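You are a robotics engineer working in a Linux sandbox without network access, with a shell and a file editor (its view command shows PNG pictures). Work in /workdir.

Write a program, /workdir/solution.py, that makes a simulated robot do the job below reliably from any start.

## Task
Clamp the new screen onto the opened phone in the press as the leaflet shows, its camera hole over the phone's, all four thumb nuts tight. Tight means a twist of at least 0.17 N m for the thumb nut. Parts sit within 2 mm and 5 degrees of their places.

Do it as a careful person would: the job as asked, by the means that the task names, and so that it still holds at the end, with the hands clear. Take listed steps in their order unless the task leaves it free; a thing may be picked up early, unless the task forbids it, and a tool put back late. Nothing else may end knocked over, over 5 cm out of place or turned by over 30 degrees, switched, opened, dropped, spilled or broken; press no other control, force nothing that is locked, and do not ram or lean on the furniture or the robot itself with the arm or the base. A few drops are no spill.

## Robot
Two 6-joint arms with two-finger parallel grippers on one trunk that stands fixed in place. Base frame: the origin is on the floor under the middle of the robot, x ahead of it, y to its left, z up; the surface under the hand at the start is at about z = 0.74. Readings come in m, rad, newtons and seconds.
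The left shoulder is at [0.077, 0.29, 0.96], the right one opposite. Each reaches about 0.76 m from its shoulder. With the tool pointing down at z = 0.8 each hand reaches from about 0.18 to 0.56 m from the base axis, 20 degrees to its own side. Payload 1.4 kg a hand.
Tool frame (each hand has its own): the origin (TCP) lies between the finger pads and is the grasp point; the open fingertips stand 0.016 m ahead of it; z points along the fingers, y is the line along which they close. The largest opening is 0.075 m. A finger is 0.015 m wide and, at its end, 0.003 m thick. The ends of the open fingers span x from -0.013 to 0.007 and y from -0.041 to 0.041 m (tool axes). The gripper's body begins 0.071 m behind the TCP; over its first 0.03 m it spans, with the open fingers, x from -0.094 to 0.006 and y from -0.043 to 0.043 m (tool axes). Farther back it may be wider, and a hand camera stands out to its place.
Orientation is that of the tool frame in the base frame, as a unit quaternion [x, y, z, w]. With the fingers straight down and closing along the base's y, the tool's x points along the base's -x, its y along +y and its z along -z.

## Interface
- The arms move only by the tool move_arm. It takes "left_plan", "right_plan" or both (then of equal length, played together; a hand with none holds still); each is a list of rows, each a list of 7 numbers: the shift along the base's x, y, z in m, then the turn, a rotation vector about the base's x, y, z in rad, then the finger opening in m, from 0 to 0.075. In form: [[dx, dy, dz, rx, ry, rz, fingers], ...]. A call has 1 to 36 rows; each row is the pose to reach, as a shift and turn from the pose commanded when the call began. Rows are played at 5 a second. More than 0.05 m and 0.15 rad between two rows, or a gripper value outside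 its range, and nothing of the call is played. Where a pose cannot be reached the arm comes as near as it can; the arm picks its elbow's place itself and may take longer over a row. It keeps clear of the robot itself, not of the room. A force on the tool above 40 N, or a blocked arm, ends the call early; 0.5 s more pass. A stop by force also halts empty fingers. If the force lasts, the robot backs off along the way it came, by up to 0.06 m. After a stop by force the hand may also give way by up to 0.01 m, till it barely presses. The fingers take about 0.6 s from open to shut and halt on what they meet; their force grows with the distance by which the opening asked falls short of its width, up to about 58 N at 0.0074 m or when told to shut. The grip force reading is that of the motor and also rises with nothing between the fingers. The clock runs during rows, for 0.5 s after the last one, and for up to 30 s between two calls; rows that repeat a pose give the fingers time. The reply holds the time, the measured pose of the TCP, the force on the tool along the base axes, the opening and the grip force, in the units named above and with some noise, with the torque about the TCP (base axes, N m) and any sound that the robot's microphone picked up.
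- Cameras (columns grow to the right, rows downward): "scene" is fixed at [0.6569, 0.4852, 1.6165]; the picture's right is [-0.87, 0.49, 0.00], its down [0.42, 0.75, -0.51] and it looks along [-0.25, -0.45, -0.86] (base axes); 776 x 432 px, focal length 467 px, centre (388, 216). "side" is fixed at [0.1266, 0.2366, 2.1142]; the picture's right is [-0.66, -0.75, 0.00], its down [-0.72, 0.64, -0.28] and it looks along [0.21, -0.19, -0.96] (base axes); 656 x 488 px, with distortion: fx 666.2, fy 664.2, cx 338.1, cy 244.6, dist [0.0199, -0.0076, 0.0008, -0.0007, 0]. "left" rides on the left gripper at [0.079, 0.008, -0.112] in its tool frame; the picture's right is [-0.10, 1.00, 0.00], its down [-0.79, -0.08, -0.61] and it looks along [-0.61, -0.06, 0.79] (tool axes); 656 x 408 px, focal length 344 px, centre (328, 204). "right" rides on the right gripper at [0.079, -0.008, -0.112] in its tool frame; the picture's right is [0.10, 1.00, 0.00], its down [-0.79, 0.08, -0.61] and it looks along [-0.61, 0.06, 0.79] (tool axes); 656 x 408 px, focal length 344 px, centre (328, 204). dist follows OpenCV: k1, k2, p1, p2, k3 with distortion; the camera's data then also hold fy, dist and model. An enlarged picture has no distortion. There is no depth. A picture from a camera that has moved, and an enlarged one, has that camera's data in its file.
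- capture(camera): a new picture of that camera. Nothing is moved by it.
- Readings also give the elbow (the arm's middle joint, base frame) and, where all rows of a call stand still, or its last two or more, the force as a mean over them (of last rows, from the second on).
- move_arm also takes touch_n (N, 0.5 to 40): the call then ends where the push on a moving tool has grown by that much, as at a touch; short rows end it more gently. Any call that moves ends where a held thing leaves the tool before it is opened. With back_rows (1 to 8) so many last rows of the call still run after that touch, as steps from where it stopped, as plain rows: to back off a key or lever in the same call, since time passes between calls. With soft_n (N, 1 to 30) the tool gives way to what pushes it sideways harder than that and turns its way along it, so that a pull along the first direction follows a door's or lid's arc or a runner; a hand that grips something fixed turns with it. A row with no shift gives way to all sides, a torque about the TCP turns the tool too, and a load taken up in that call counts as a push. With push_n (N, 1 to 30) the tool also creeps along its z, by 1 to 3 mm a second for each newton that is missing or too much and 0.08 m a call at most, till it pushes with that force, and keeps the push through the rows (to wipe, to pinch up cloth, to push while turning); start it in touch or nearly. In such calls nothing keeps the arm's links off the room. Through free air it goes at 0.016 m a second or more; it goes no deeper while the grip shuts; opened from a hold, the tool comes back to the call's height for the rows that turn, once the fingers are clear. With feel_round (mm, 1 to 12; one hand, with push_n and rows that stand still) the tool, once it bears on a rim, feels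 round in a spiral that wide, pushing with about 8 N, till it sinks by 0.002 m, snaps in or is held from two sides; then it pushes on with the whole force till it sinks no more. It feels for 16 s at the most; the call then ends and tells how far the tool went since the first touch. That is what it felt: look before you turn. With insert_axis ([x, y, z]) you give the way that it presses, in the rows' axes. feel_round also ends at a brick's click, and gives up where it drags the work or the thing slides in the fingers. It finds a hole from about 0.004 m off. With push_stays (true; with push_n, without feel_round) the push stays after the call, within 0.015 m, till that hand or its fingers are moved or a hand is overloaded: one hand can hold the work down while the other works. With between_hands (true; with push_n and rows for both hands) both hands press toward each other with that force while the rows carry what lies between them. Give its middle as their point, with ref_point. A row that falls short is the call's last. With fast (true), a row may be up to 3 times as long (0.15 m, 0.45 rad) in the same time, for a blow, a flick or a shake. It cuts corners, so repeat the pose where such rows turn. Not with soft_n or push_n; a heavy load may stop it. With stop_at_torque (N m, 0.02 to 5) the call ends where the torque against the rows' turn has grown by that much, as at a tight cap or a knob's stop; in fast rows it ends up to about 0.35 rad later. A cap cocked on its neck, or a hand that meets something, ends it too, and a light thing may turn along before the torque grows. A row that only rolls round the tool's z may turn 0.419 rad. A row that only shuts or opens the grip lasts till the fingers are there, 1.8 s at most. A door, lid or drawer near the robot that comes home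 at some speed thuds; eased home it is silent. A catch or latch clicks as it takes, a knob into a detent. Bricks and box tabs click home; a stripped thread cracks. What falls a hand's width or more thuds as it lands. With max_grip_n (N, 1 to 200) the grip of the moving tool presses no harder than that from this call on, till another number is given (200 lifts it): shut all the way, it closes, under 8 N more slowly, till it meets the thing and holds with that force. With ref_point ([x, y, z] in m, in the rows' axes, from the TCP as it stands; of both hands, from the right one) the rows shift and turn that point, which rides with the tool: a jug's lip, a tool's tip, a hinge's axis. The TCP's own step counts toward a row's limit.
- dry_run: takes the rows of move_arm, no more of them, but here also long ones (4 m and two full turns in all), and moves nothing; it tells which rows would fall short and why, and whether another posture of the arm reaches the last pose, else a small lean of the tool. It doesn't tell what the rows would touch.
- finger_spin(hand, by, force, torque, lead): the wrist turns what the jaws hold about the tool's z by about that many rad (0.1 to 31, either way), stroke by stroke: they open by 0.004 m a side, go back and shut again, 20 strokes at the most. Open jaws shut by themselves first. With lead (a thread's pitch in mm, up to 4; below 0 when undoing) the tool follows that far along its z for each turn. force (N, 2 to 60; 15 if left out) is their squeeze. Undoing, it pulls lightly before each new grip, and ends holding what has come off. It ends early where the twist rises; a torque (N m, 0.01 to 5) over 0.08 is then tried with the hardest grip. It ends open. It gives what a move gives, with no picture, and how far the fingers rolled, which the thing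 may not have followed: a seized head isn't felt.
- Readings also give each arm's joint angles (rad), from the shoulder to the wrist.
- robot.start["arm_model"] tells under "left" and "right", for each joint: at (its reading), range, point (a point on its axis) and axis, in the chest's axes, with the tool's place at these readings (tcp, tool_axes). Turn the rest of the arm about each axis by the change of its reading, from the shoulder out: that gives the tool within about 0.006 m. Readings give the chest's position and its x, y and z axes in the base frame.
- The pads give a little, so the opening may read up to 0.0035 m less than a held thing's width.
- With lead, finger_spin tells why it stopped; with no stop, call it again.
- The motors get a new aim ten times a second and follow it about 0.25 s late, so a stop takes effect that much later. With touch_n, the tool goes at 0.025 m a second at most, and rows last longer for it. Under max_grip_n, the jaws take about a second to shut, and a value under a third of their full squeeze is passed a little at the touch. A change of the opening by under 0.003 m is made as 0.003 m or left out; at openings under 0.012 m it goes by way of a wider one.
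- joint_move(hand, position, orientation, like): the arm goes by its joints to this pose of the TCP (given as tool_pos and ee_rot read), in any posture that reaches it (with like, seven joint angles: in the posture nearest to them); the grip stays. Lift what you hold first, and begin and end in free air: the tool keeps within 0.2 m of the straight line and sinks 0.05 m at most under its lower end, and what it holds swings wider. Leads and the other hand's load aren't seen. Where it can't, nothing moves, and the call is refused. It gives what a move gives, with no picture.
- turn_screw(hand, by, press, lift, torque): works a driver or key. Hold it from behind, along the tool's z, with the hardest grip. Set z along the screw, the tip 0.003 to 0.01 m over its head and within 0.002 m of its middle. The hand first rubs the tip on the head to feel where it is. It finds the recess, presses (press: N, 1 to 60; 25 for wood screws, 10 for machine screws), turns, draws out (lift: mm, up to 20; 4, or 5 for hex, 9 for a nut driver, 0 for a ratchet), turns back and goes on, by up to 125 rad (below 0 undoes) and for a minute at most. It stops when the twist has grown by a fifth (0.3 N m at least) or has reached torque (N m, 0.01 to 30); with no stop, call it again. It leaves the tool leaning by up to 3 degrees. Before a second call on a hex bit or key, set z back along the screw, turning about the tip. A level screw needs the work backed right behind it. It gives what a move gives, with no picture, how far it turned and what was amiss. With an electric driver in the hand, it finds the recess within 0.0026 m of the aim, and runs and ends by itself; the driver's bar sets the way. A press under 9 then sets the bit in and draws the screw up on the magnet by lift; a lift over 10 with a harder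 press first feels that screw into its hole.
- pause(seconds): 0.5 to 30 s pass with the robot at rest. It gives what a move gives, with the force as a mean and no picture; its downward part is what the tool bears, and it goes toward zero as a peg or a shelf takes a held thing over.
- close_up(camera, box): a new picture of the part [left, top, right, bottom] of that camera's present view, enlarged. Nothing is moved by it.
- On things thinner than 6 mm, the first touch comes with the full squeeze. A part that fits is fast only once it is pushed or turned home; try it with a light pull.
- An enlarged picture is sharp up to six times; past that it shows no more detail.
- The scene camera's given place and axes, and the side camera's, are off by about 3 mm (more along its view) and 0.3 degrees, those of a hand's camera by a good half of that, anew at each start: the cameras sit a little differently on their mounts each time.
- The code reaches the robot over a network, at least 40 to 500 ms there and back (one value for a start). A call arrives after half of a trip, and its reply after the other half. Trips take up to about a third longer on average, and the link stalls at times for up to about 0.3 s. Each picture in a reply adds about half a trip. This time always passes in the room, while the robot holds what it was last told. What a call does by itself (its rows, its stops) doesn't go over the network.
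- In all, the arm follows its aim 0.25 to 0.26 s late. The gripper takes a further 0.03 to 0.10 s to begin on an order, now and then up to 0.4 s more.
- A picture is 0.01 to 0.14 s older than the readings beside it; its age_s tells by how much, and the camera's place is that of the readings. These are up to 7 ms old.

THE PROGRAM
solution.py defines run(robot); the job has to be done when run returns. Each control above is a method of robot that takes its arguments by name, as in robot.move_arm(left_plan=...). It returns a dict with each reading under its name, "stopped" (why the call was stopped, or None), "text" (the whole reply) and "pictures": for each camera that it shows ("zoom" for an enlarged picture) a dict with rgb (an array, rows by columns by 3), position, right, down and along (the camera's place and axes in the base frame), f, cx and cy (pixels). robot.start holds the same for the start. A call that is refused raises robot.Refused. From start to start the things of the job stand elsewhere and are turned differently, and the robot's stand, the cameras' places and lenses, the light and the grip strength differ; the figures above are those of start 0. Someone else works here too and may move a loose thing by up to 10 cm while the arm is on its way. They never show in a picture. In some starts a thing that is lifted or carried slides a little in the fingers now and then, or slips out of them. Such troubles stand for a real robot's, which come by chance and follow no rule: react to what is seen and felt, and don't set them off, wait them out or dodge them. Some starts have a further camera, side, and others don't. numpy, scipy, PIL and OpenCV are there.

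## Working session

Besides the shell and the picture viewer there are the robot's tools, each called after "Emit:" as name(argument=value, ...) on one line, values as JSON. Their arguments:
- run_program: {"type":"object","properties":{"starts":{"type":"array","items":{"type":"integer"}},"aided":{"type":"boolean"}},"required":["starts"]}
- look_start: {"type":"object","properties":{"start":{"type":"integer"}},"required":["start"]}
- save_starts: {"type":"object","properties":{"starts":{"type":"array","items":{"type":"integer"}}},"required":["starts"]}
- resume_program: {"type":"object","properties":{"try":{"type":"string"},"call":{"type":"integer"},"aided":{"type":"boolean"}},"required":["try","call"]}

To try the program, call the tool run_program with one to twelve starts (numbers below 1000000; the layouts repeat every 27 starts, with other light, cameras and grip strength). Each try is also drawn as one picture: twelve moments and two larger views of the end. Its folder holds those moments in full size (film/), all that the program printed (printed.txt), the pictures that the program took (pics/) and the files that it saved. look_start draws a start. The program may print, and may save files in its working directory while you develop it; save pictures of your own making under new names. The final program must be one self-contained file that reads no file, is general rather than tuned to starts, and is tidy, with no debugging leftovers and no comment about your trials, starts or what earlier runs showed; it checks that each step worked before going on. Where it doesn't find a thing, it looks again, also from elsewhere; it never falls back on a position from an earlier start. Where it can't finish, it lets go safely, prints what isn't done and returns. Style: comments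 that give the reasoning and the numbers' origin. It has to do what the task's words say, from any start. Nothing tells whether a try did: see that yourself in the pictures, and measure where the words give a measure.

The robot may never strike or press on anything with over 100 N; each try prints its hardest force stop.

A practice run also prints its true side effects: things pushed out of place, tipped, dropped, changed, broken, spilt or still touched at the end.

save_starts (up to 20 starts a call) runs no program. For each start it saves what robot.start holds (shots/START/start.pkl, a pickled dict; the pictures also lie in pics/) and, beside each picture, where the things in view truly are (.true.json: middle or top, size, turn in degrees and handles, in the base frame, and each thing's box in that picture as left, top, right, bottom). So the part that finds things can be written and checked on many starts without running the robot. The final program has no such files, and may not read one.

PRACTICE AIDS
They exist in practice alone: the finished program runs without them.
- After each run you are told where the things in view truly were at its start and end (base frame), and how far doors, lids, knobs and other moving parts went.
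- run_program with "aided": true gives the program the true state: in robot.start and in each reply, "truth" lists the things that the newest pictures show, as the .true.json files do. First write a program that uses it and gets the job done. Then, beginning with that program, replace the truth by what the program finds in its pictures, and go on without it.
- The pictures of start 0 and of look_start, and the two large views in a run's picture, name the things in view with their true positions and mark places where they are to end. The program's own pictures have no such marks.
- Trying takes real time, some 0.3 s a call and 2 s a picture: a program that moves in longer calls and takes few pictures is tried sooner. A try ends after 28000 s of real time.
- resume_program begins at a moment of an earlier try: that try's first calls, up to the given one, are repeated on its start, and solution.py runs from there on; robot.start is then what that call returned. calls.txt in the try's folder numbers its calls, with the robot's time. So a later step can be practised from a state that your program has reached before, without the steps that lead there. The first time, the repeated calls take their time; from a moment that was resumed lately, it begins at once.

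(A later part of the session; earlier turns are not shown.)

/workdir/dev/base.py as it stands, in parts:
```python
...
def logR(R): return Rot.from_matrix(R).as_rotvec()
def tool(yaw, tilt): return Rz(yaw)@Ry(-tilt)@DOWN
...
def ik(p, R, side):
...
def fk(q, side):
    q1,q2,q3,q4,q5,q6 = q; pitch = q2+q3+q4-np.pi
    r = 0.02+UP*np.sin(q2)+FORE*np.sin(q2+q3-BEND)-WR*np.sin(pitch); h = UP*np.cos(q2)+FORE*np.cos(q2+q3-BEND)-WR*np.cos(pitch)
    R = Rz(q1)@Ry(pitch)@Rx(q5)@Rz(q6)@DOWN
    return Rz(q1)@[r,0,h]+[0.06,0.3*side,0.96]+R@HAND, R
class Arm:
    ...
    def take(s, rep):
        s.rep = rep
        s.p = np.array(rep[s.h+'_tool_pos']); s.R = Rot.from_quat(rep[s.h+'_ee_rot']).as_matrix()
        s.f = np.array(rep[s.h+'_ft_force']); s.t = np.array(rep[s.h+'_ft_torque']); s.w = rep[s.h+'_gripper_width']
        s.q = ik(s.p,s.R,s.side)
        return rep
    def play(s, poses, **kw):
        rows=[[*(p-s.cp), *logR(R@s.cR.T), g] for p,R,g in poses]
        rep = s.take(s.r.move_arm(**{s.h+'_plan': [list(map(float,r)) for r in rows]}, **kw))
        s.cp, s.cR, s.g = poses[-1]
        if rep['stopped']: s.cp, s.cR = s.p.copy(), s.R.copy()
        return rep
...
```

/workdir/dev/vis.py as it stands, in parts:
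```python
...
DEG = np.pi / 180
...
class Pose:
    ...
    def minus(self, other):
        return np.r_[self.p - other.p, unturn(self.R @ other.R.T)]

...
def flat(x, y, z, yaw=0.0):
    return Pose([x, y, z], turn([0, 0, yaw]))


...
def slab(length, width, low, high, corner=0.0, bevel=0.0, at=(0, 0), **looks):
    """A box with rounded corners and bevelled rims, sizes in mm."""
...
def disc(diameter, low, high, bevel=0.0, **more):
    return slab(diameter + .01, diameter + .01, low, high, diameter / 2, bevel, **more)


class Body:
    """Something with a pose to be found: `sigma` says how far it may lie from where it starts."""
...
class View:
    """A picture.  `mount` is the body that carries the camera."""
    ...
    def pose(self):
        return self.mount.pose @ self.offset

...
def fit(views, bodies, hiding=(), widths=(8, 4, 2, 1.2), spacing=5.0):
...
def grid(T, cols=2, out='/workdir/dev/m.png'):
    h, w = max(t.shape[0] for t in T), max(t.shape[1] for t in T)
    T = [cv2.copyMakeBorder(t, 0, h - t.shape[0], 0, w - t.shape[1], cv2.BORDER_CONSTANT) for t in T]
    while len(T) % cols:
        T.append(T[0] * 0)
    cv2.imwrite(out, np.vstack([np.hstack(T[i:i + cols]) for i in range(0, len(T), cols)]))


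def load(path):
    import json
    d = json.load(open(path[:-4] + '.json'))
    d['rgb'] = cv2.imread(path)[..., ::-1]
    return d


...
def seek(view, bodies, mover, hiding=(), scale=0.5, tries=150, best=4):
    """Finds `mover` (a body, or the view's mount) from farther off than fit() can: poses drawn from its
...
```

View /workdir/dev/m.png

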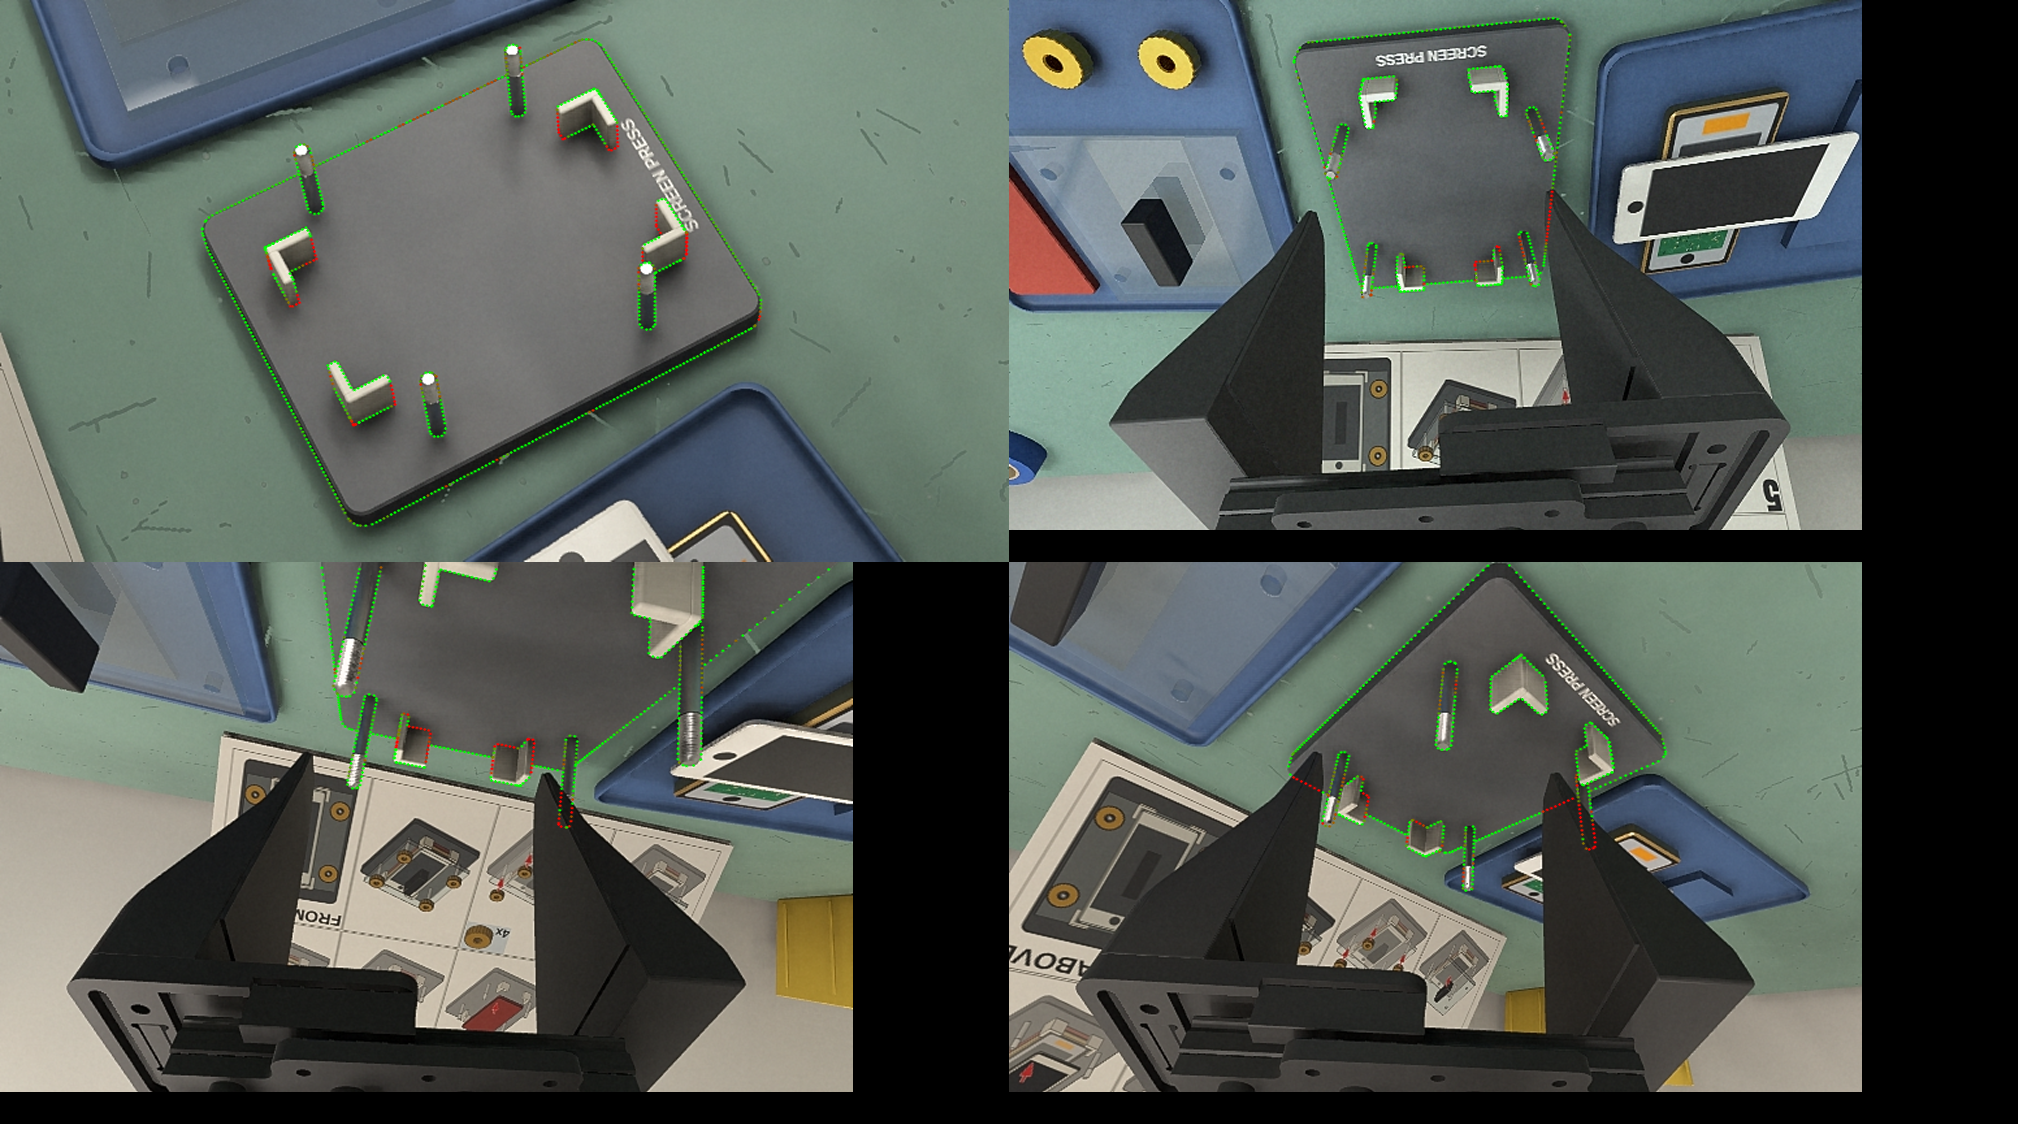

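```bash
cd /workdir; cat > dev/t3.py <<'E'
import sys; sys.path.insert(0,'dev')
from cal import *
import pickle,time
from base import ik,fk
np.set_printoptions(precision=1,suppress=True,linewidth=200)
def bed():
    top,gx,gy,th,gt=12,67.1,34.15,3.4,31.6
    S=[slab(166,132,0,top,7,1,cue='grey')]
    for sx in (1,-1):
        for sy in (1,-1):
            S.append(disc(5.9,top,55.7,0.4,at=(42*sx,50*sy),cue='any'))
            S.append(slab(16.2,th,top,gt,0,0,at=(sx*(gx-8.1),sy*(gy-th/2)),cue='light'))
            S.append(slab(th,16.2,top,gt,0,0,at=(sx*(gx-th/2),sy*(gy-8.1)),cue='light'))
    return S
B=Body(bed(),flat(.51,.09,.74))
L=pickle.load(open('runs/007_start0/log.pkl','rb'))
out=[]
for i in range(0,64):
    h,qc,q,p,R,pic=L[i]; side=1 if h=='left' else -1
    m=Body([],Pose(p,R),[.006]*3+[.05]*3)
    v=View(pic,m)
    ql=seek(v,[B],m)
    o=fit([v],[B],widths=(2,1.2,1.2),spacing=3)
    e=m.pose.minus(m.prior); dq=ik(m.pose.p,m.pose.R,side)-q
    print(i,h,'q %.2f'%ql,e[:3]*1000,e[3:]/DEG,'dq',dq*1000,'lag',(qc-q)*1000)
    out.append((h,qc,q,p,R,m.pose.p,m.pose.R))
pickle.dump(out,open('dev/err0.pkl','wb'))
E
python3 dev/t3.py
```

```text
0 left q 0.61 [ 0.  -0.9 -1.3] [ 0.4 -0.6  0.6] dq [ -5.4  -3.7  12.4 -13.6  13.9  13. ] lag [  4.7  13.3  -4.   -5.8   7.  -13.3]
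1 left q 0.59 [ 0.1 -0.6 -1.5] [ 0.3 -0.6  0.6] dq [ -4.5  -4.6  14.6 -16.   13.1  12.5] lag [  5.2  15.8  -0.6  -3.5  -1.9 -11. ]
2 left q 0.61 [-0.1 -0.8 -1.5] [ 0.4 -0.6  0.5] dq [ -5.2  -3.6  13.  -14.1  13.4  12.1] lag [  3.6   9.6 -19.   12.3   6.9  -4.3]
3 left q 0.59 [ 1.2  2.  -1.9] [ 0.7 -0.5  1. ] dq [-0.4  0.1  7.3 -8.7 18.3 13.1] lag [ -7.4 -11.6  -9.6   4.7  -5.4  -7. ]
4 left q 0.59 [ 0.  -1.3 -1.5] [ 0.4 -0.6  0.5] dq [ -5.9  -2.3  10.7 -13.1  13.3  12.2] lag [ 6.7 12.  -6.3 10.7  7.8  5.7]
5 left q 0.59 [ 1.2  1.8 -2.1] [ 0.6 -0.6  0.8] dq [ -0.1  -1.5  11.5 -13.5  16.1  11.9] lag [ -3.3 -12.7  -0.6   6.1  -1.9   3.8]
6 left q 0.62 [ 1.   1.4 -1.5] [ 0.4 -0.6  0.8] dq [ -0.   -3.4  12.6 -13.8  13.   11.9] lag [ -0.2  14.8 -20.2   3.6   7.    1.3]
7 left q 0.59 [-0.3 -1.  -1.9] [ 0.5 -0.5  0.6] dq [ -6.   -1.3  10.5 -11.7  14.2  13.7] lag [ 9.1 -7.8 -4.1  4.8  1.6 -4.3]
8 left q 0.62 [ 0.   1.4 -1.7] [ 0.3 -0.6  0.7] dq [ -1.9  -3.2  15.6 -16.7  15.1   9.4] lag [ -3.8 -18.7   9.7  -9.8   9.6   7.3]
9 left q 0.61 [-0.8 -0.2 -1.4] [ 0.2 -0.6  0.4] dq [ -5.2  -3.7  15.7 -17.3  13.9   8. ] lag [ 2.2 -4.3  8.9 -8.7  7.8 10.6]
10 left q 0.60 [ 0.4  1.9 -2. ] [ 0.3 -0.6  0.9] dq [ -0.6  -1.8  14.  -15.7  15.7  10.7] lag [ -7.7 -20.3  -9.9   0.4  -2.9  -5.5]
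11 left q 0.62 [ 0.2  2.  -1.9] [ 0.3 -0.6  0.7] dq [ -0.8  -3.4  16.7 -17.5  15.    8.1] lag [ -7.3 -17.1  -8.4   1.5  -0.1   8.2]
12 left q 0.62 [-0.8 -0.6 -0.8] [ 0.2 -0.7  0.5] dq [ -6.1  -4.3  14.1 -14.9  14.5  10.2] lag [ 4.3 12.7  1.1  3.   6.4 -9.8]
13 left q 0.64 [ 0.7  2.2 -1.4] [ 0.3 -0.6  0.9] dq [  0.1  -3.   14.1 -15.6  15.3   9.2] lag [ -5.1  12.3 -16.5   1.9  -3.6  -9.4]
14 left q 0.62 [-1.  -0.5 -1.6] [ 0.4 -0.6  0.4] dq [ -6.8  -2.5  13.6 -14.5  15.9   7.7] lag [  9.2 -14.    1.4   1.6  -3.8   5.7]
15 left q 0.61 [ 0.3  1.9 -1.8] [ 0.3 -0.5  0.8] dq [ -0.5  -2.1  13.5 -14.2  14.1   8.9] lag [ -5.5 -13.7  -1.5  -4.2   9.1  -9.4]
16 left q 0.67 [ 0.6 -0.8 -1.8] [ 0.6 -0.7  0.6] dq [ -5.8  -3.4  11.9 -14.6  16.3  14.4] lag [  5.7  17.4 -15.2   8.8  -6.4  -9.2]
17 left q 0.66 [ 1.7  1.2 -1.7] [ 0.6 -0.7  0.8] dq [ -0.9  -1.9   8.9 -12.   16.8  14.1] lag [  0.2  12.6  -2.3  -9.7  -7.1 -10.8]
18 left q 0.68 [ 1.6  1.  -2.1] [ 0.6 -0.6  0.8] dq [ -0.8  -0.4   8.2 -11.8  15.   14.1] lag [-4.7 -8.  -4.  11.6  6.7  6.8]
19 left q 0.70 [ 0.4 -1.2 -1.7] [ 0.7 -0.6  0.5] dq [-6.8  0.7  4.4 -7.9 16.3 15.1] lag [ 2.6 -9.7 -1.5 -1.2  2.1 -8.2]
20 left q 0.67 [ 1.7  1.3 -2. ] [ 0.6 -0.7  0.8] dq [ -0.3  -1.8   9.9 -13.1  15.4  12.5] lag [-7.2 12.6 -5.8  2.7  2.1  3.3]
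21 left q 0.68 [ 1.3  1.1 -2.6] [ 0.4 -0.6  0.8] dq [ -0.   -4.   16.3 -18.3  12.6  12.6] lag [ -1.7  -7.1 -17.6   7.8   1.4   4.2]
22 left q 0.66 [ 0.5 -0.8 -1.7] [ 0.7 -0.6  0.6] dq [ -6.2  -1.2   7.5 -10.5  17.2  14.6] lag [ 3.  16.8 -1.3  0.2 -0.6 -6.5]
23 left q 0.67 [ 0.4 -0.6 -1.5] [ 0.4 -0.7  0.6] dq [ -4.4  -5.2  14.2 -15.9  12.5  13.5] lag [ 0.4 14.1 -7.2  1.6  6.7 -7.3]
24 left q 0.65 [ 0.1 -1.  -1.8] [ 0.3 -0.5  0.6] dq [ -5.5  -0.8   9.9 -15.   13.8  11.5] lag [  6.5 -17.1   6.  -10.5 -10.9  -9.5]
25 left q 0.63 [ 0.  -0.8 -1.5] [ 0.2 -0.5  0.5] dq [ -4.5  -2.9  12.7 -16.9  11.5   9.9] lag [  3.9  -9.7  11.3 -11.4  -0.5   4.3]
26 left q 0.62 [ 0.4 -0.7 -1.6] [ 0.1 -0.6  0.6] dq [ -3.6  -2.3  12.  -17.7  10.4  11.7] lag [ 3.  -4.1  2.7 10.5  3.9 -6.1]
27 left q 0.64 [ 1.   1.3 -1.9] [ 0.3 -0.5  0.8] dq [ -0.1  -1.1  10.7 -15.2  12.5  10.2] lag [ -1.3 -19.7   3.3  -6.9  -0.4   6.5]
28 left q 0.64 [-0.1 -0.8 -1.5] [ 0.3 -0.5  0.5] dq [ -4.9  -3.3  13.2 -16.7  12.3   9.4] lag [  4.8   5.4 -12.4  -1.8   3.8   6.3]
29 left q 0.65 [ 0.3 -0.7 -1.3] [ 0.3 -0.5  0.6] dq [ -4.5  -2.2  10.5 -15.2  12.9  11.3] lag [ 3.1  0.9  9.2 -5.7 -9.1 -4.6]
30 left q 0.66 [ 1.   1.7 -2. ] [ 0.4 -0.5  0.9] dq [  0.4  -1.6  12.1 -16.   14.2  11.5] lag [ -6.4 -18.8 -16.5   9.2  -5.7  -5.1]
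31 left q 0.65 [ 0.  -0.9 -1.8] [ 0.4 -0.5  0.5] dq [ -5.4  -0.4   9.  -13.5  13.3   9.6] lag [  5.  -17.3   8.    0.7  -0.8   8.3]
32 left q 0.66 [ 0.1  2.1 -0.9] [ 0.2 -0.6  0.7] dq [  0.7  -7.2  18.3 -15.   10.6   9.9] lag [-3.3 12.7 -6.   7.2  4.9 10.6]
33 left q 0.69 [-0.9  0.  -0.9] [ 0.2 -0.7  0.5] dq [ -4.4  -8.   19.7 -16.2  11.7  10.5] lag [  2.6  14.1 -12.7  13.1  -3.3  -1.6]
34 left q 0.67 [-0.7  0.1 -1.8] [ 0.3 -0.5  0.5] dq [ -4.1  -3.5  15.4 -13.8  11.8  11. ] lag [  0.8 -10.8  -1.4   7.6   8.8   3.5]
35 left q 0.69 [ 0.2  2.4 -0.9] [ 0.3 -0.7  0.8] dq [  0.6  -7.5  19.2 -15.3  13.   11.8] lag [ -5.4  15.3 -16.6   7.8  -3.7  -3.1]
36 left q 0.68 [-1.  -0.3 -0.9] [ 0.2 -0.6  0.4] dq [ -4.7  -7.   18.1 -14.8  10.4  10.2] lag [ 8.6 10.3 -8.8  1.5  5.6  4.5]
37 left q 0.67 [-0.5  1.  -0.8] [ 0.3 -0.7  0.6] dq [ -2.3  -7.6  18.8 -15.1  12.2  11.1] lag [ 3.8 10.9 -1.2 -2.3 -9.1 -6.1]
38 left q 0.68 [ 0.4  2.7 -1. ] [ 0.3 -0.6  0.7] dq [  1.5  -6.8  18.  -14.6  12.5   9.6] lag [ -3.5  12.5 -16.7   7.9  -7.7   6. ]
39 left q 0.67 [-0.9 -0.2 -1. ] [ 0.3 -0.6  0.4] dq [ -4.8  -6.4  17.2 -14.4  11.4  10.1] lag [  9.2   6.6 -15.1   6.7   3.3   3.5]
40 right q 0.48 [ -0.1 -10.6 -11.5] [-4.8  0.7  1.8] dq [ -2.4  28.8 -16.2  26.8 -25.   61.3] lag [  7.2  18.4 -13.4   7.7 -15.5  -3.9]
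41 right q 0.43 [  2.1  -8.1 -11.6] [-5.1  1.5 -0.2] dq [  -1.3   74.1 -110.1  107.6  -36.1   22.6] lag [  8.2   3.    0.   -2.4 -12.9  -8.4]
42 right q 0.47 [ -2.4  -7.6 -11.7] [-5.   0.5  2. ] dq [  5.2  29.8 -16.5  24.9 -28.9  61.4] lag [-8.3 15.7  0.3 -2.8  8.5 -7.7]
43 right q 0.47 [ -0.9 -10.7 -12.8] [-5.   0.4  1.5] dq [  0.7  28.2  -8.2  19.6 -32.9  58.2] lag [ 8.3 -7.8 16.6 -2.9  0.8  3.1]
44 right q 0.55 [  3.2  -9.1 -11.1] [-4.3  1.6  2.3] dq [-11.   46.3 -55.4  50.5  -1.7  68.6] lag [-8.9 13.8  5.3 -0.6  7.8  5.3]
45 right q 0.54 [  2.9  -8.9 -12.4] [-4.4  1.7  2.3] dq [-10.5  48.2 -55.1  49.7  -0.7  68.5] lag [-2.4 -5.   6.8 -9.2  0.2 -2.6]
46 right q 0.45 [ -1.1 -10.5 -11.7] [-5.1  0.3  1.6] dq [  1.8  27.9 -11.4  24.1 -35.5  57.9] lag [  7.7  12.2  12.9 -11.4   1.3  -2.6]
47 right q 0.43 [ -4.4  -9.2 -11.7] [-5.6  0.4  1.3] dq [ 10.4  31.4 -19.2  39.6 -46.6  49. ] lag [  8.9  -8.8   6.   -9.1 -13.3   1.4]
48 right q 0.67 [  3.2  -8.3 -10.1] [-3.4  1.2  2.6] dq [ -8.4  52.3 -64.4  63.1  -7.7  61.4] lag [ -5.9 -11.9 -10.7   5.5   9.3   8.5]
49 right q 0.65 [ 3.7 -9.2 -9.7] [-3.4  1.1  2.5] dq [ -9.9  50.3 -62.8  63.4  -9.4  61.7] lag [ 1.7  2.  -0.6 -5.4  6.2 -0.9]
50 right q 0.65 [  2.7  -7.6 -10.2] [-3.2  1.4  2.7] dq [ -7.6  52.8 -64.2  62.3  -5.7  61.1] lag [ -5.7 -21.   -2.9   8.9  -6.2   2.3]
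51 right q 0.66 [  5.5 -10.7  -9.6] [-3.3  1.1  2.4] dq [-14.7  51.7 -64.8  63.1  -7.8  63.3] lag [  9.7   2.1  -0.2 -10.8   3.1  -6.6]
52 right q 0.67 [  4.8 -10.5  -9.5] [-3.2  1.3  2.3] dq [-14.6  49.3 -61.3  62.   -5.   61.9] lag [ 4.   5.6 -0.4 -2.5 -4.8  9.2]
53 right q 0.67 [  5.1 -10.5  -9.5] [-3.3  1.2  2.3] dq [-14.1  50.7 -63.4  63.1  -7.7  61.2] lag [  8.    5.6 -12.9   5.1  -3.9   5.2]
54 right q 0.67 [  2.8  -8.  -10.5] [-3.4  1.2  2.6] dq [ -7.4  53.  -64.4  63.4  -8.1  60.6] lag [ -6.5 -17.4  -8.5   3.7   2.5   2.1]
55 right q 0.67 [  5.1 -10.8  -9.8] [-3.4  1.2  2.2] dq [-14.3  50.8 -63.1  63.4  -8.   61.5] lag [ 8.8  6.8 -9.3  6.1  6.8  3.4]
56 right q 0.65 [  4.2 -11.8  -9.9] [-3.5  1.7  2.4] dq [-16.8  44.9 -45.5  46.4  -5.3  64.9] lag [  5.3 -18.7  -4.6   1.3 -12.   -8.2]
57 right q 0.65 [  2.3  -9.5 -10. ] [-3.5  1.7  2.6] dq [-11.   44.9 -45.3  45.6  -4.8  63.5] lag [ -1.1 -22.   -9.    7.6  -8.7  -2.8]
58 right q 0.64 [ 2.8 -9.7 -8.8] [-3.5  1.7  2.6] dq [-12.   43.7 -46.7  47.1  -5.   64.4] lag [-0.3  4.3  3.1  4.2 -9.7 -0.9]
59 right q 0.66 [  4.9 -11.7  -8.8] [-3.5  1.6  2.3] dq [-17.3  44.4 -47.7  47.5  -6.6  65. ] lag [ 5.7  1.7 11.1 -7.6 -5.5 -4. ]
60 right q 0.66 [  4.5 -11.8  -9.2] [-3.6  1.6  2.4] dq [-16.9  43.8 -46.   47.1  -6.1  66.1] lag [  4.8   4.2 -18.9   1.8   4.2  -7.5]
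61 right q 0.67 [  4.2 -11.9 -10.3] [-3.6  1.7  2.4] dq [-16.7  43.6 -42.2  44.1  -4.8  65.8] lag [  5.4 -19.1 -10.6  -6.2  -5.5  -3. ]
62 right q 0.67 [  4.6 -11.6  -9.6] [-3.6  1.6  2.3] dq [-17.   43.7 -45.6  46.4  -4.8  64.3] lag [ 5.8  3.8 -2.8 -7.6 -4.7  5.3]
63 right q 0.66 [  4.5 -11.7 -10.1] [-3.7  1.6  2.3] dq [-16.2  45.7 -46.5  47.5  -7.3  63.6] lag [  4.5 -17.6  -5.3  11.1   3.    1.1]
```

```bash
cd /workdir; cat dev/base.py > solution.py; cat >> solution.py <<'E'
def jgo(A,p,R,g=None):
    g=A.g if g is None else g
    a=ik(A.cp,A.cR,A.side); b=ik(np.array(p),R,A.side)
    for n in range(1,37):
        P=[(A.cp,A.cR)]+[fk(a+(b-a)*k/n,A.side) for k in range(1,n+1)]
        if all(np.linalg.norm(u[0]-v[0])<0.045 and np.linalg.norm(logR(u[1]@v[1].T))<0.14 for u,v in zip(P,P[1:])): break
    return A.play([(x,r,g) for x,r in P[1:]])
def park(A): jgo(A,[0.166,0.406*A.side,0.9],tool(A.side*np.pi/4,0))
def zoom(robot,cam,pic,c,rad):
    d=np.array(c)-pic['position']; z=d@pic['along']
    u=pic['cx']+pic['f']*d@np.array(pic['right'])/z if False else pic['cx']+pic['f']*(d@np.array(pic['right']))/z
    v=pic['cy']+pic['f']*(d@np.array(pic['down']))/z
    h,w=pic['rgb'].shape[:2]; hh=min(h/2,max(h/12,pic['f']*rad/z)); hw=hh*w/h
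    u=np.clip(u,hw,w-hw); v=np.clip(v,hh,h-hh)
    return robot.close_up(camera=cam,box=[float(u-hw),float(v-hh),float(u+hw),float(v+hh)])['pictures']['zoom']
def run(robot):
    L,Rr=Arm(robot,'left'),Arm(robot,'right'); log=[]
    park(L); park(Rr)
    rep=robot.capture(camera='scene'); sc=rep['pictures']['scene']; T=list(rep['truth'])+list(robot.start['truth'])
    get=lambda n:[t for t in T if n in t['name']][0]
    log.append(dict(kind='scene',pic=sc,truth=T))
    nuts=[t['centre'] for t in rep['truth'] if 'nut' in t['name']]
    C={n:np.array(get(k)['centre']) for n,k in dict(bed='press bed',pad='pad',plate='plate',phone='phone',screen='rimmed').items()}
    C['nuts']=np.mean(nuts,0)
    for n,c in C.items(): log.append(dict(kind='zoom',what=n,pic=zoom(robot,'scene',sc,c,0.1 if n in('bed','nuts','plate') else 0.08)))
    for A,names in ((L,['screen','phone','bed']),(Rr,['pad','plate','nuts','bed'])):
        for n in names:
            c=C[n].copy(); c[2]=0.755; az=np.arctan2(c[1]-0.3*A.side,c[0]-0.06)
            for yaw in ([az] if n in('bed',) else [az-0.5,az+0.5]):
                for lean in np.radians(np.arange(0,60,3)):
                    R=tool(yaw,lean); p=c+R@[0.015,0,-0.125 if n=='bed' else -0.10]; p[2]=max(p[2],0.85)
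                    if ik(p,R,A.side)[2]>0.65: break
                jgo(A,p,R)
                pic=A.take(robot.capture(camera=A.h))['pictures'][A.h]
                log.append(dict(kind='hand',hand=A.h,what=n,pic=pic,p=A.p,R=A.R,w=A.w))
                log.append(dict(kind='handzoom',hand=A.h,what=n,pic=zoom(robot,A.h,pic,c,0.075),p=A.p,R=A.R,w=A.w))
            if n in('bed','pad','screen'):
                qc=ik(p,R,A.side); lag=[]
                for sg in (1,-1,1,-1):
                    d=sg*np.array([1,1,-1,1,1,1])*0.04
                    A.play([(*fk(qc+d,A.side),A.g)]*3+[(*fk(qc+d*k,A.side),A.g) for k in (.75,.5,.25,0,0,0)])
                    lag.append((A.q-qc)*1000)
                lag=np.array(lag); print(A.h,n,'band',((lag[0]+lag[2]-lag[1]-lag[3])/4).round(1),'bias',lag.mean(0).round(1),'rep',((lag[0]-lag[2])).round(1))
        park(A)
    pickle.dump(log,open('log.pkl','wb'))
E
```

```text
(no output)
```

Emit:
run_program(starts=[5,13,2,10], aided=true)

```text
start 5: the program crashed; ended at 10 s after 11 calls; force stops 0; side effects: none; picture: runs/014_start5/film.png
truly, at the start (base frame, m): red press pad middle [0.564, -0.246, 0.748], turned -93.0 degrees; gold opened phone middle [0.57, 0.196, 0.748], turned -89.0 degrees; white-rimmed screen middle [0.612, 0.316, 0.752], turned -69.0 degrees; clear press plate middle [0.569, -0.139, 0.762], turned -93.0 degrees; thumb nut middle [0.468, -0.091, 0.751], turned -93.0 degrees; thumb nut middle [0.465, -0.143, 0.751], turned -93.0 degrees; thumb nut middle [0.462, -0.195, 0.751], turned -93.0 degrees; thumb nut middle [0.46, -0.247, 0.751], turned -93.0 degrees; screen press bed middle [0.56, 0.04, 0.769], turned -90.0 degrees; blue parts tray middle [0.543, -0.173, 0.745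], turned -93.0 degrees; blue parts tray middle [0.569, 0.242, 0.745], turned -89.0 degrees
truly, at the end (base frame, m): red press pad middle [0.564, -0.246, 0.748], turned -93.0 degrees; gold opened phone middle [0.57, 0.196, 0.748], turned -89.0 degrees; white-rimmed screen middle [0.612, 0.316, 0.752], turned -69.0 degrees; clear press plate middle [0.569, -0.139, 0.762], turned -93.0 degrees; thumb nut middle [0.468, -0.091, 0.751], turned -93.0 degrees; thumb nut middle [0.465, -0.143, 0.751], turned -93.0 degrees; thumb nut middle [0.462, -0.195, 0.751], turned -93.0 degrees; thumb nut middle [0.46, -0.247, 0.751], turned -93.0 degrees; blue parts tray middle [0.569, 0.242, 0.745], turned -89.0 degrees; screen press bed middle [0.56, 0.04, 0.769], turned -90.0 degrees; parts bin middle [0.835, 0.61, 0.802], turned -90.0 degrees; screen press leaflet middle [0.844, -0.008, 0.873], turned -89.0 degrees
Traceback (most recent call last):
  File "solution.py", line 103, in run
    pic=A.take(robot.capture(camera=A.h))['pictures'][A.h]
        ~~~~~~^^^^^^^^^^^^^^^^^^^^^^^^^^^
  File "solution.py", line 34, in take
    s.p = np.array(rep[s.h+'_tool_pos']); s.R = Rot.from_quat(rep[s.h+'_ee_rot']).as_matrix()
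                   ~~~^^^^^^^^^^^^^^^^^
KeyError: 'left_tool_pos'

start 13: the program crashed; ended at 8 s after 11 calls; force stops 0; side effects: none; picture: runs/014_start13/film.png
truly, at the start (base frame, m): red press pad middle [0.611, -0.236, 0.748], turned -89.0 degrees; gold opened phone middle [0.586, 0.225, 0.748], turned -102.0 degrees; white-rimmed screen middle [0.541, 0.328, 0.752], turned 123.0 degrees; clear press plate middle [0.61, -0.128, 0.762], turned -89.0 degrees; thumb nut middle [0.505, -0.087, 0.751], turned -89.0 degrees; thumb nut middle [0.506, -0.139, 0.751], turned -89.0 degrees; thumb nut middle [0.506, -0.191, 0.751], turned -89.0 degrees; thumb nut middle [0.507, -0.243, 0.751], turned -89.0 degrees; screen press bed middle [0.61, 0.04, 0.769], turned -90.0 degrees; blue parts tray middle [0.595, 0.27, 0.745], turned -102.0 degrees
truly, at the end (base frame, m): red press pad middle [0.611, -0.236, 0.748], turned -89.0 degrees; gold opened phone middle [0.586, 0.225, 0.748], turned -102.0 degrees; white-rimmed screen middle [0.541, 0.328, 0.752], turned 123.0 degrees; clear press plate middle [0.61, -0.128, 0.762], turned -89.0 degrees; thumb nut middle [0.505, -0.087, 0.751], turned -89.0 degrees; thumb nut middle [0.506, -0.139, 0.751], turned -89.0 degrees; thumb nut middle [0.506, -0.191, 0.751], turned -89.0 degrees; thumb nut middle [0.507, -0.243, 0.751], turned -89.0 degrees; blue parts tray middle [0.595, 0.27, 0.745], turned -102.0 degrees; screen press bed middle [0.61, 0.04, 0.769], turned -90.0 degrees
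Traceback (most recent call last):
  File "solution.py", line 103, in run
    pic=A.take(robot.capture(camera=A.h))['pictures'][A.h]
        ~~~~~~^^^^^^^^^^^^^^^^^^^^^^^^^^^
  File "solution.py", line 34, in take
    s.p = np.array(rep[s.h+'_tool_pos']); s.R = Rot.from_quat(rep[s.h+'_ee_rot']).as_matrix()
                   ~~~^^^^^^^^^^^^^^^^^
KeyError: 'left_tool_pos'

start 2: the program crashed; ended at 12 s after 11 calls; force stops 0; side effects: none; picture: runs/014_start2/film.png
truly, at the start (base frame, m): red press pad middle [0.535, -0.342, 0.748], turned -90.0 degrees; gold opened phone middle [0.451, 0.125, 0.748], turned -96.0 degrees; white-rimmed screen middle [0.514, 0.229, 0.752], turned 155.0 degrees; clear press plate middle [0.535, -0.234, 0.762], turned -90.0 degrees; thumb nut middle [0.431, -0.192, 0.751], turned -90.0 degrees; thumb nut middle [0.431, -0.244, 0.751], turned -90.0 degrees; thumb nut middle [0.431, -0.296, 0.751], turned -90.0 degrees; thumb nut middle [0.431, -0.348, 0.751], turned -90.0 degrees; blue parts tray middle [0.51, -0.27, 0.745], turned -90.0 degrees; blue parts tray middle [0.455, 0.17, 0.745], turned -96.0 degrees; screen press bed middle [0.51, -0.06, 0.769], turned -90.0 degrees; screen press leaflet middle [0.741, -0.114, 0.873], turned -92.0 degrees
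truly, at the end (base frame, m): red press pad middle [0.535, -0.342, 0.748], turned -90.0 degrees; gold opened phone middle [0.451, 0.125, 0.748], turned -96.0 degrees; white-rimmed screen middle [0.514, 0.229, 0.752], turned 155.0 degrees; clear press plate middle [0.535, -0.234, 0.762], turned -90.0 degrees; thumb nut middle [0.431, -0.192, 0.751], turned -90.0 degrees; thumb nut middle [0.431, -0.244, 0.751], turned -90.0 degrees; thumb nut middle [0.431, -0.296, 0.751], turned -90.0 degrees; thumb nut middle [0.431, -0.348, 0.751], turned -90.0 degrees; blue parts tray middle [0.455, 0.17, 0.745], turned -96.0 degrees; screen press bed middle [0.51, -0.06, 0.769], turned -90.0 degrees; blue parts tray middle [0.51, -0.27, 0.745], turned -90.0 degrees; parts bin middle [0.785, 0.51, 0.802], turned -90.0 degrees; screen press leaflet middle [0.741, -0.114, 0.873], turned -92.0 degrees
Traceback (most recent call last):
  File "solution.py", line 103, in run
    pic=A.take(robot.capture(camera=A.h))['pictures'][A.h]
        ~~~~~~^^^^^^^^^^^^^^^^^^^^^^^^^^^
  File "solution.py", line 34, in take
    s.p = np.array(rep[s.h+'_tool_pos']); s.R = Rot.from_quat(rep[s.h+'_ee_rot']).as_matrix()
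                   ~~~^^^^^^^^^^^^^^^^^
KeyError: 'left_tool_pos'

start 10: the program crashed; ended at 10 s after 11 calls; force stops 0; side effects: none; picture: runs/014_start10/film.png
truly, at the start (base frame, m): red press pad middle [0.535, -0.392, 0.748], turned -90.0 degrees; gold opened phone middle [0.523, 0.055, 0.748], turned -90.0 degrees; white-rimmed screen middle [0.455, 0.099, 0.754], turned 13.0 degrees; clear press plate middle [0.535, -0.284, 0.762], turned -90.0 degrees; thumb nut middle [0.431, -0.242, 0.751], turned -90.0 degrees; thumb nut middle [0.431, -0.294, 0.751], turned -90.0 degrees; thumb nut middle [0.431, -0.346, 0.751], turned -90.0 degrees; thumb nut middle [0.431, -0.398, 0.751], turned -90.0 degrees; blue parts tray middle [0.51, -0.32, 0.745], turned -90.0 degrees; blue parts tray middle [0.522, 0.101, 0.745], turned -90.0 degrees; screen press bed middle [0.51, -0.11, 0.769], turned -90.0 degrees
truly, at the end (base frame, m): red press pad middle [0.535, -0.392, 0.748], turned -90.0 degrees; gold opened phone middle [0.523, 0.055, 0.748], turned -90.0 degrees; white-rimmed screen middle [0.455, 0.099, 0.754], turned 13.0 degrees; clear press plate middle [0.535, -0.284, 0.762], turned -90.0 degrees; thumb nut middle [0.431, -0.242, 0.751], turned -90.0 degrees; thumb nut middle [0.431, -0.294, 0.751], turned -90.0 degrees; thumb nut middle [0.431, -0.346, 0.751], turned -90.0 degrees; thumb nut middle [0.431, -0.398, 0.751], turned -90.0 degrees; blue parts tray middle [0.522, 0.101, 0.745], turned -90.0 degrees; screen press bed middle [0.51, -0.11, 0.769], turned -90.0 degrees; blue parts tray middle [0.51, -0.32, 0.745], turned -90.0 degrees; screen press leaflet middle [0.769, -0.148, 0.873], turned -93.0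 degrees
Traceback (most recent call last):
  File "solution.py", line 103, in run
    pic=A.take(robot.capture(camera=A.h))['pictures'][A.h]
        ~~~~~~^^^^^^^^^^^^^^^^^^^^^^^^^^^
  File "solution.py", line 34, in take
    s.p = np.array(rep[s.h+'_tool_pos']); s.R = Rot.from_quat(rep[s.h+'_ee_rot']).as_matrix()
                   ~~~^^^^^^^^^^^^^^^^^
KeyError: 'left_tool_pos'
```

```bash
cd /workdir; sed -i "s/pic=A.take(robot.capture(camera=A.h))\['pictures'\]\[A.h\]/pic=robot.capture(camera=A.h)['pictures'][A.h]/" solution.py; python3 - <<'E'
import pickle
s=pickle.load(open('/workdir/shots/5/start.pkl','rb'))
print({k:v for k,v in s.items() if k not in('pictures','text','arm_model','truth')})
print({k:v for k,v in s['pictures']['left'].items() if k!='rgb'})
E
```

```text
{'stopped': None, 'time_s': 0.0, 'left_tool_pos': [0.32, 0.0914, 0.9606], 'left_ee_rot': [0.003, 1.0, -0.005, 0.0], 'left_ft_force': [-0.5, 0.8, 0.7], 'left_ft_torque': [0.0, 0.01, -0.04], 'left_gripper_width': 0.0749, 'left_grip_force': 0.0, 'left_joint angles': [0.599, 0.372, 0.0, 1.459, 1.307, 1.564, 0.593], 'left_elbow': [0.1561, 0.2348, 1.2059], 'right_tool_pos': [0.3354, -0.2075, 0.9893], 'right_ee_rot': [0.0, 1.0, 0.005, 0.001], 'right_ft_force': [0.4, -0.6, -0.8], 'right_ft_torque': [-0.01, -0.03, 0.01], 'right_gripper_width': 0.0749, 'right_grip_force': 0.1, 'right_joint angles': [0.278, 0.229, 0.0, 1.532, 1.377, 1.562, 0.278], 'right_elbow': [0.137, -0.2781, 1.217], 'chest position': [0.0001, -0.0001, 0.9598], 'chest axes': [[1.0, 0.0, 0.0], [0.0, 1.0, 0.0], [0.0, 0.0, 1.0]]}
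{'position': array([0.2409, 0.1012, 1.0726]), 'right': array([ 0.1046,  0.9945, -0.0069]), 'down': array([ 0.7871, -0.0785,  0.6118]), 'along': array([ 0.6079, -0.0694, -0.791 ]), 'f': 343.8, 'cx': 328.0, 'cy': 204.0, 'age_s': 0.047}
```

Emit:
run_program(starts=[5,13,2], aided=true)

```text
start 5: the program ran to its end; ended at 85 s after 63 calls; force stops 0; side effects: none; picture: runs/015_start5/film.png
truly, at the start (base frame, m): red press pad middle [0.564, -0.246, 0.748], turned -93.0 degrees; gold opened phone middle [0.57, 0.196, 0.748], turned -89.0 degrees; white-rimmed screen middle [0.612, 0.316, 0.752], turned -69.0 degrees; clear press plate middle [0.569, -0.139, 0.762], turned -93.0 degrees; thumb nut middle [0.468, -0.091, 0.751], turned -93.0 degrees; thumb nut middle [0.465, -0.143, 0.751], turned -93.0 degrees; thumb nut middle [0.462, -0.195, 0.751], turned -93.0 degrees; thumb nut middle [0.46, -0.247, 0.751], turned -93.0 degrees; screen press bed middle [0.56, 0.04, 0.769], turned -90.0 degrees; blue parts tray middle [0.543, -0.173, 0.745], turned -93.0 degrees; blue parts tray middle [0.569, 0.242, 0.745], turned -89.0 degrees
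truly, at the end (base frame, m): red press pad middle [0.564, -0.246, 0.748], turned -93.0 degrees; gold opened phone middle [0.57, 0.196, 0.748], turned -89.0 degrees; white-rimmed screen middle [0.612, 0.316, 0.752], turned -69.0 degrees; clear press plate middle [0.569, -0.139, 0.762], turned -93.0 degrees; thumb nut middle [0.468, -0.091, 0.751], turned -93.0 degrees; thumb nut middle [0.465, -0.143, 0.751], turned -93.0 degrees; thumb nut middle [0.462, -0.195, 0.751], turned -93.0 degrees; thumb nut middle [0.46, -0.247, 0.751], turned -93.0 degrees
left screen band [ 3.5 18.6 -8.7  6.3  7.   7.8] bias [ -3.6  45.7 -88.   45.4   2.9  -8.4] rep [-1.1 -4.3  0.3 -0.2 -0.7  0.8]
left bed band [ 3.3 14.9 -6.8  5.8  6.7  8.7] bias [  1.   52.1 -98.   52.6   1.9 -11.6] rep [-1.  -5.1 -2.6 -4.2  3.2  2. ]
right pad band [ 4.2 17.1 -8.3  7.4  6.6  8.3] bias [  2.3  30.7 -56.7  31.4  -1.5  11. ] rep [ -2.    9.9 -18.4   4.6   0.8  -0.6]
right bed band [ 4.  18.7 -1.8  4.9  7.9  8.8] bias [ -1.8  37.1 -71.3  40.    0.5  13.4] rep [  1.6   6.7 -19.   10.4  -1.1  -1.4]

start 13: the program ran to its end; ended at 81 s after 63 calls; force stops 0; side effects: none; picture: runs/015_start13/film.png
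truly, at the start (base frame, m): red press pad middle [0.611, -0.236, 0.748], turned -89.0 degrees; gold opened phone middle [0.586, 0.225, 0.748], turned -102.0 degrees; white-rimmed screen middle [0.541, 0.328, 0.752], turned 123.0 degrees; clear press plate middle [0.61, -0.128, 0.762], turned -89.0 degrees; thumb nut middle [0.505, -0.087, 0.751], turned -89.0 degrees; thumb nut middle [0.506, -0.139, 0.751], turned -89.0 degrees; thumb nut middle [0.506, -0.191, 0.751], turned -89.0 degrees; thumb nut middle [0.507, -0.243, 0.751], turned -89.0 degrees; screen press bed middle [0.61, 0.04, 0.769], turned -90.0 degrees; blue parts tray middle [0.595, 0.27, 0.745], turned -102.0 degrees
truly, at the end (base frame, m): red press pad middle [0.611, -0.236, 0.748], turned -89.0 degrees; gold opened phone middle [0.586, 0.225, 0.748], turned -102.0 degrees; white-rimmed screen middle [0.541, 0.328, 0.752], turned 123.0 degrees; clear press plate middle [0.61, -0.128, 0.762], turned -89.0 degrees; thumb nut middle [0.505, -0.087, 0.751], turned -89.0 degrees; thumb nut middle [0.506, -0.139, 0.751], turned -89.0 degrees; thumb nut middle [0.506, -0.191, 0.751], turned -89.0 degrees; thumb nut middle [0.507, -0.243, 0.751], turned -89.0 degrees
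left screen band [ 3.5 16.7 -5.8  7.   7.1  6.4] bias [ -0.8  16.1 -25.9  14.2   0.1  -4.5] rep [-0.6  0.6  5.2 -5.7  0.1  3.1]
left bed band [  3.3  20.1 -11.2   8.8   6.6   6.2] bias [ -0.7  17.4 -26.7  15.    0.5  -4.5] rep [-0.3  4.2 -2.3  3.6 -2.2  5.2]
right pad band [ 3.7 17.9 -7.6  5.9  6.4  7.9] bias [ -2.4   8.9 -15.6  11.7   0.9  18.7] rep [ 0.1 -4.2  5.5 -2.7  1.1  6.1]
right bed band [  2.   15.5 -12.1   9.3   7.4   7.2] bias [ -2.8  11.6 -14.4   9.7   1.6  18.7] rep [  3.2  -5.5   8.9 -11.9  -1.4  -2.3]

start 2: the program ran to its end; ended at 97 s after 63 calls; force stops 0; side effects: none; picture: runs/015_start2/film.png
truly, at the start (base frame, m): red press pad middle [0.535, -0.342, 0.748], turned -90.0 degrees; gold opened phone middle [0.451, 0.125, 0.748], turned -96.0 degrees; white-rimmed screen middle [0.514, 0.229, 0.752], turned 155.0 degrees; clear press plate middle [0.535, -0.234, 0.762], turned -90.0 degrees; thumb nut middle [0.431, -0.192, 0.751], turned -90.0 degrees; thumb nut middle [0.431, -0.244, 0.751], turned -90.0 degrees; thumb nut middle [0.431, -0.296, 0.751], turned -90.0 degrees; thumb nut middle [0.431, -0.348, 0.751], turned -90.0 degrees; blue parts tray middle [0.51, -0.27, 0.745], turned -90.0 degrees; blue parts tray middle [0.455, 0.17, 0.745], turned -96.0 degrees; screen press bed middle [0.51, -0.06, 0.769], turned -90.0 degrees; screen press leaflet middle [0.741, -0.114, 0.873], turned -92.0 degrees
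truly, at the end (base frame, m): red press pad middle [0.535, -0.342, 0.748], turned -90.0 degrees; gold opened phone middle [0.451, 0.125, 0.748], turned -96.0 degrees; white-rimmed screen middle [0.514, 0.229, 0.752], turned 155.0 degrees; clear press plate middle [0.535, -0.234, 0.762], turned -90.0 degrees; thumb nut middle [0.431, -0.192, 0.751], turned -90.0 degrees; thumb nut middle [0.431, -0.244, 0.751], turned -90.0 degrees; thumb nut middle [0.431, -0.296, 0.751], turned -90.0 degrees; thumb nut middle [0.431, -0.348, 0.751], turned -90.0 degrees; blue parts tray middle [0.455, 0.17, 0.745], turned -96.0 degrees; blue parts tray middle [0.51, -0.27, 0.745], turned -90.0 degrees
left screen band [ 4.3 19.7 -9.6 10.2  6.4  6.9] bias [ -2.9  27.  -49.2  25.8  -0.1  -7.3] rep [ 0.5 -5.   2.3 -4.9 -3.9 -4.5]
left bed band [ 4.6 16.5 -2.6  5.2  4.5  6.5] bias [  2.6  29.1 -55.1  28.2  -1.3 -11. ] rep [ -1.5   7.  -12.3   7.    0.4   5.3]
right pad band [ 4.1 17.5 -9.2  6.1  6.9  5.1] bias [  1.9  35.1 -71.9  39.8  -0.3  11.7] rep [  0.4   5.6 -21.1  13.1  -1.4  -2.4]
right bed band [ 4.2 17.2 -5.5  5.6  7.9  6.1] bias [ -2.4  21.5 -42.6  24.9   1.7  15.3] rep [-1.4  5.6 -8.2  6.9 -0.9 -0.5]
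```

```bash
cd /workdir; python3 - <<'E'
import sys; sys.path.insert(0,'dev')
from base import *
for s in range(0,20,2):
    st=pickle.load(open(f'shots/{s}/start.pkl','rb'))
    for h,sd in(('left',1),('right',-1)):
        q=ik(np.array(st[h+'_tool_pos']),Rot.from_quat(st[h+'_ee_rot']).as_matrix(),sd); j=st[h+'_joint angles']
        print(s,h,((q-np.array([j[0],j[1],j[3],j[4],j[5]-np.pi/2,j[6]]))*1000).round(1),end=' | ')
    print()
from vis import *
L=pickle.load(open('runs/015_start5/log.pkl','rb'))
grid([l['pic']['rgb'][...,::-1].copy() for l in L if l['kind']=='handzoom'],3)
E
```

```text
0 left [-1047.5    -0.1    -1.7     0.9    -0.2    -0.5] | 0 right [  -0.5   -0.4   -0.2   -0.3  -24.5 1152.5] | 
2 left [-1608.5     0.3    -0.7    -0.2     0.6     0.5] | 2 right [   0.6    1.1   -0.4    0.7   16.7 -296.6] | 
4 left [-1079.3     2.8    -2.3     1.3     0.1     1.3] | 4 right [   0.9    1.2   -0.4    0.5  -24.4 1342.1] | 
6 left [-1539.4     0.6     0.1     0.2     0.7     0.5] | 6 right [   0.4    0.1    0.5   -1.8   -7.8 1461.6] | 
8 left [-1086.8     0.2    -0.9    -0.6     1.     -0.2] | 8 right [   0.3    0.5   -0.7   -1.2  -25.4 1192.7] | 
10 left [-1660.2    -1.8     1.9    -0.9    -0.3     0.1] | 10 right [  0.7   0.4  -1.6   1.9  15.7 359.3] | 
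12 left [-1358.4     0.1     1.3    -1.     -0.4     1.5] | 12 right [   0.4    0.    -0.4   -0.5   16.7 -973.4] | 
14 left [-1543.4    -0.1     1.1     0.5     0.6     0.4] | 14 right [  -0.3    0.2   -1.     0.7   16.4 -170.7] | 
16 left [-1604.9    -0.9     1.2     0.3    -0.     -2.1] | 16 right [   0.1    1.4   -1.6    0.7   17.7 -635.1] | 
18 left [-1798.      0.5    -1.9     1.4     1.     -1. ] | 18 right [   1.1    0.4   -0.1    1.1  -13.7 1843.9] | 
```

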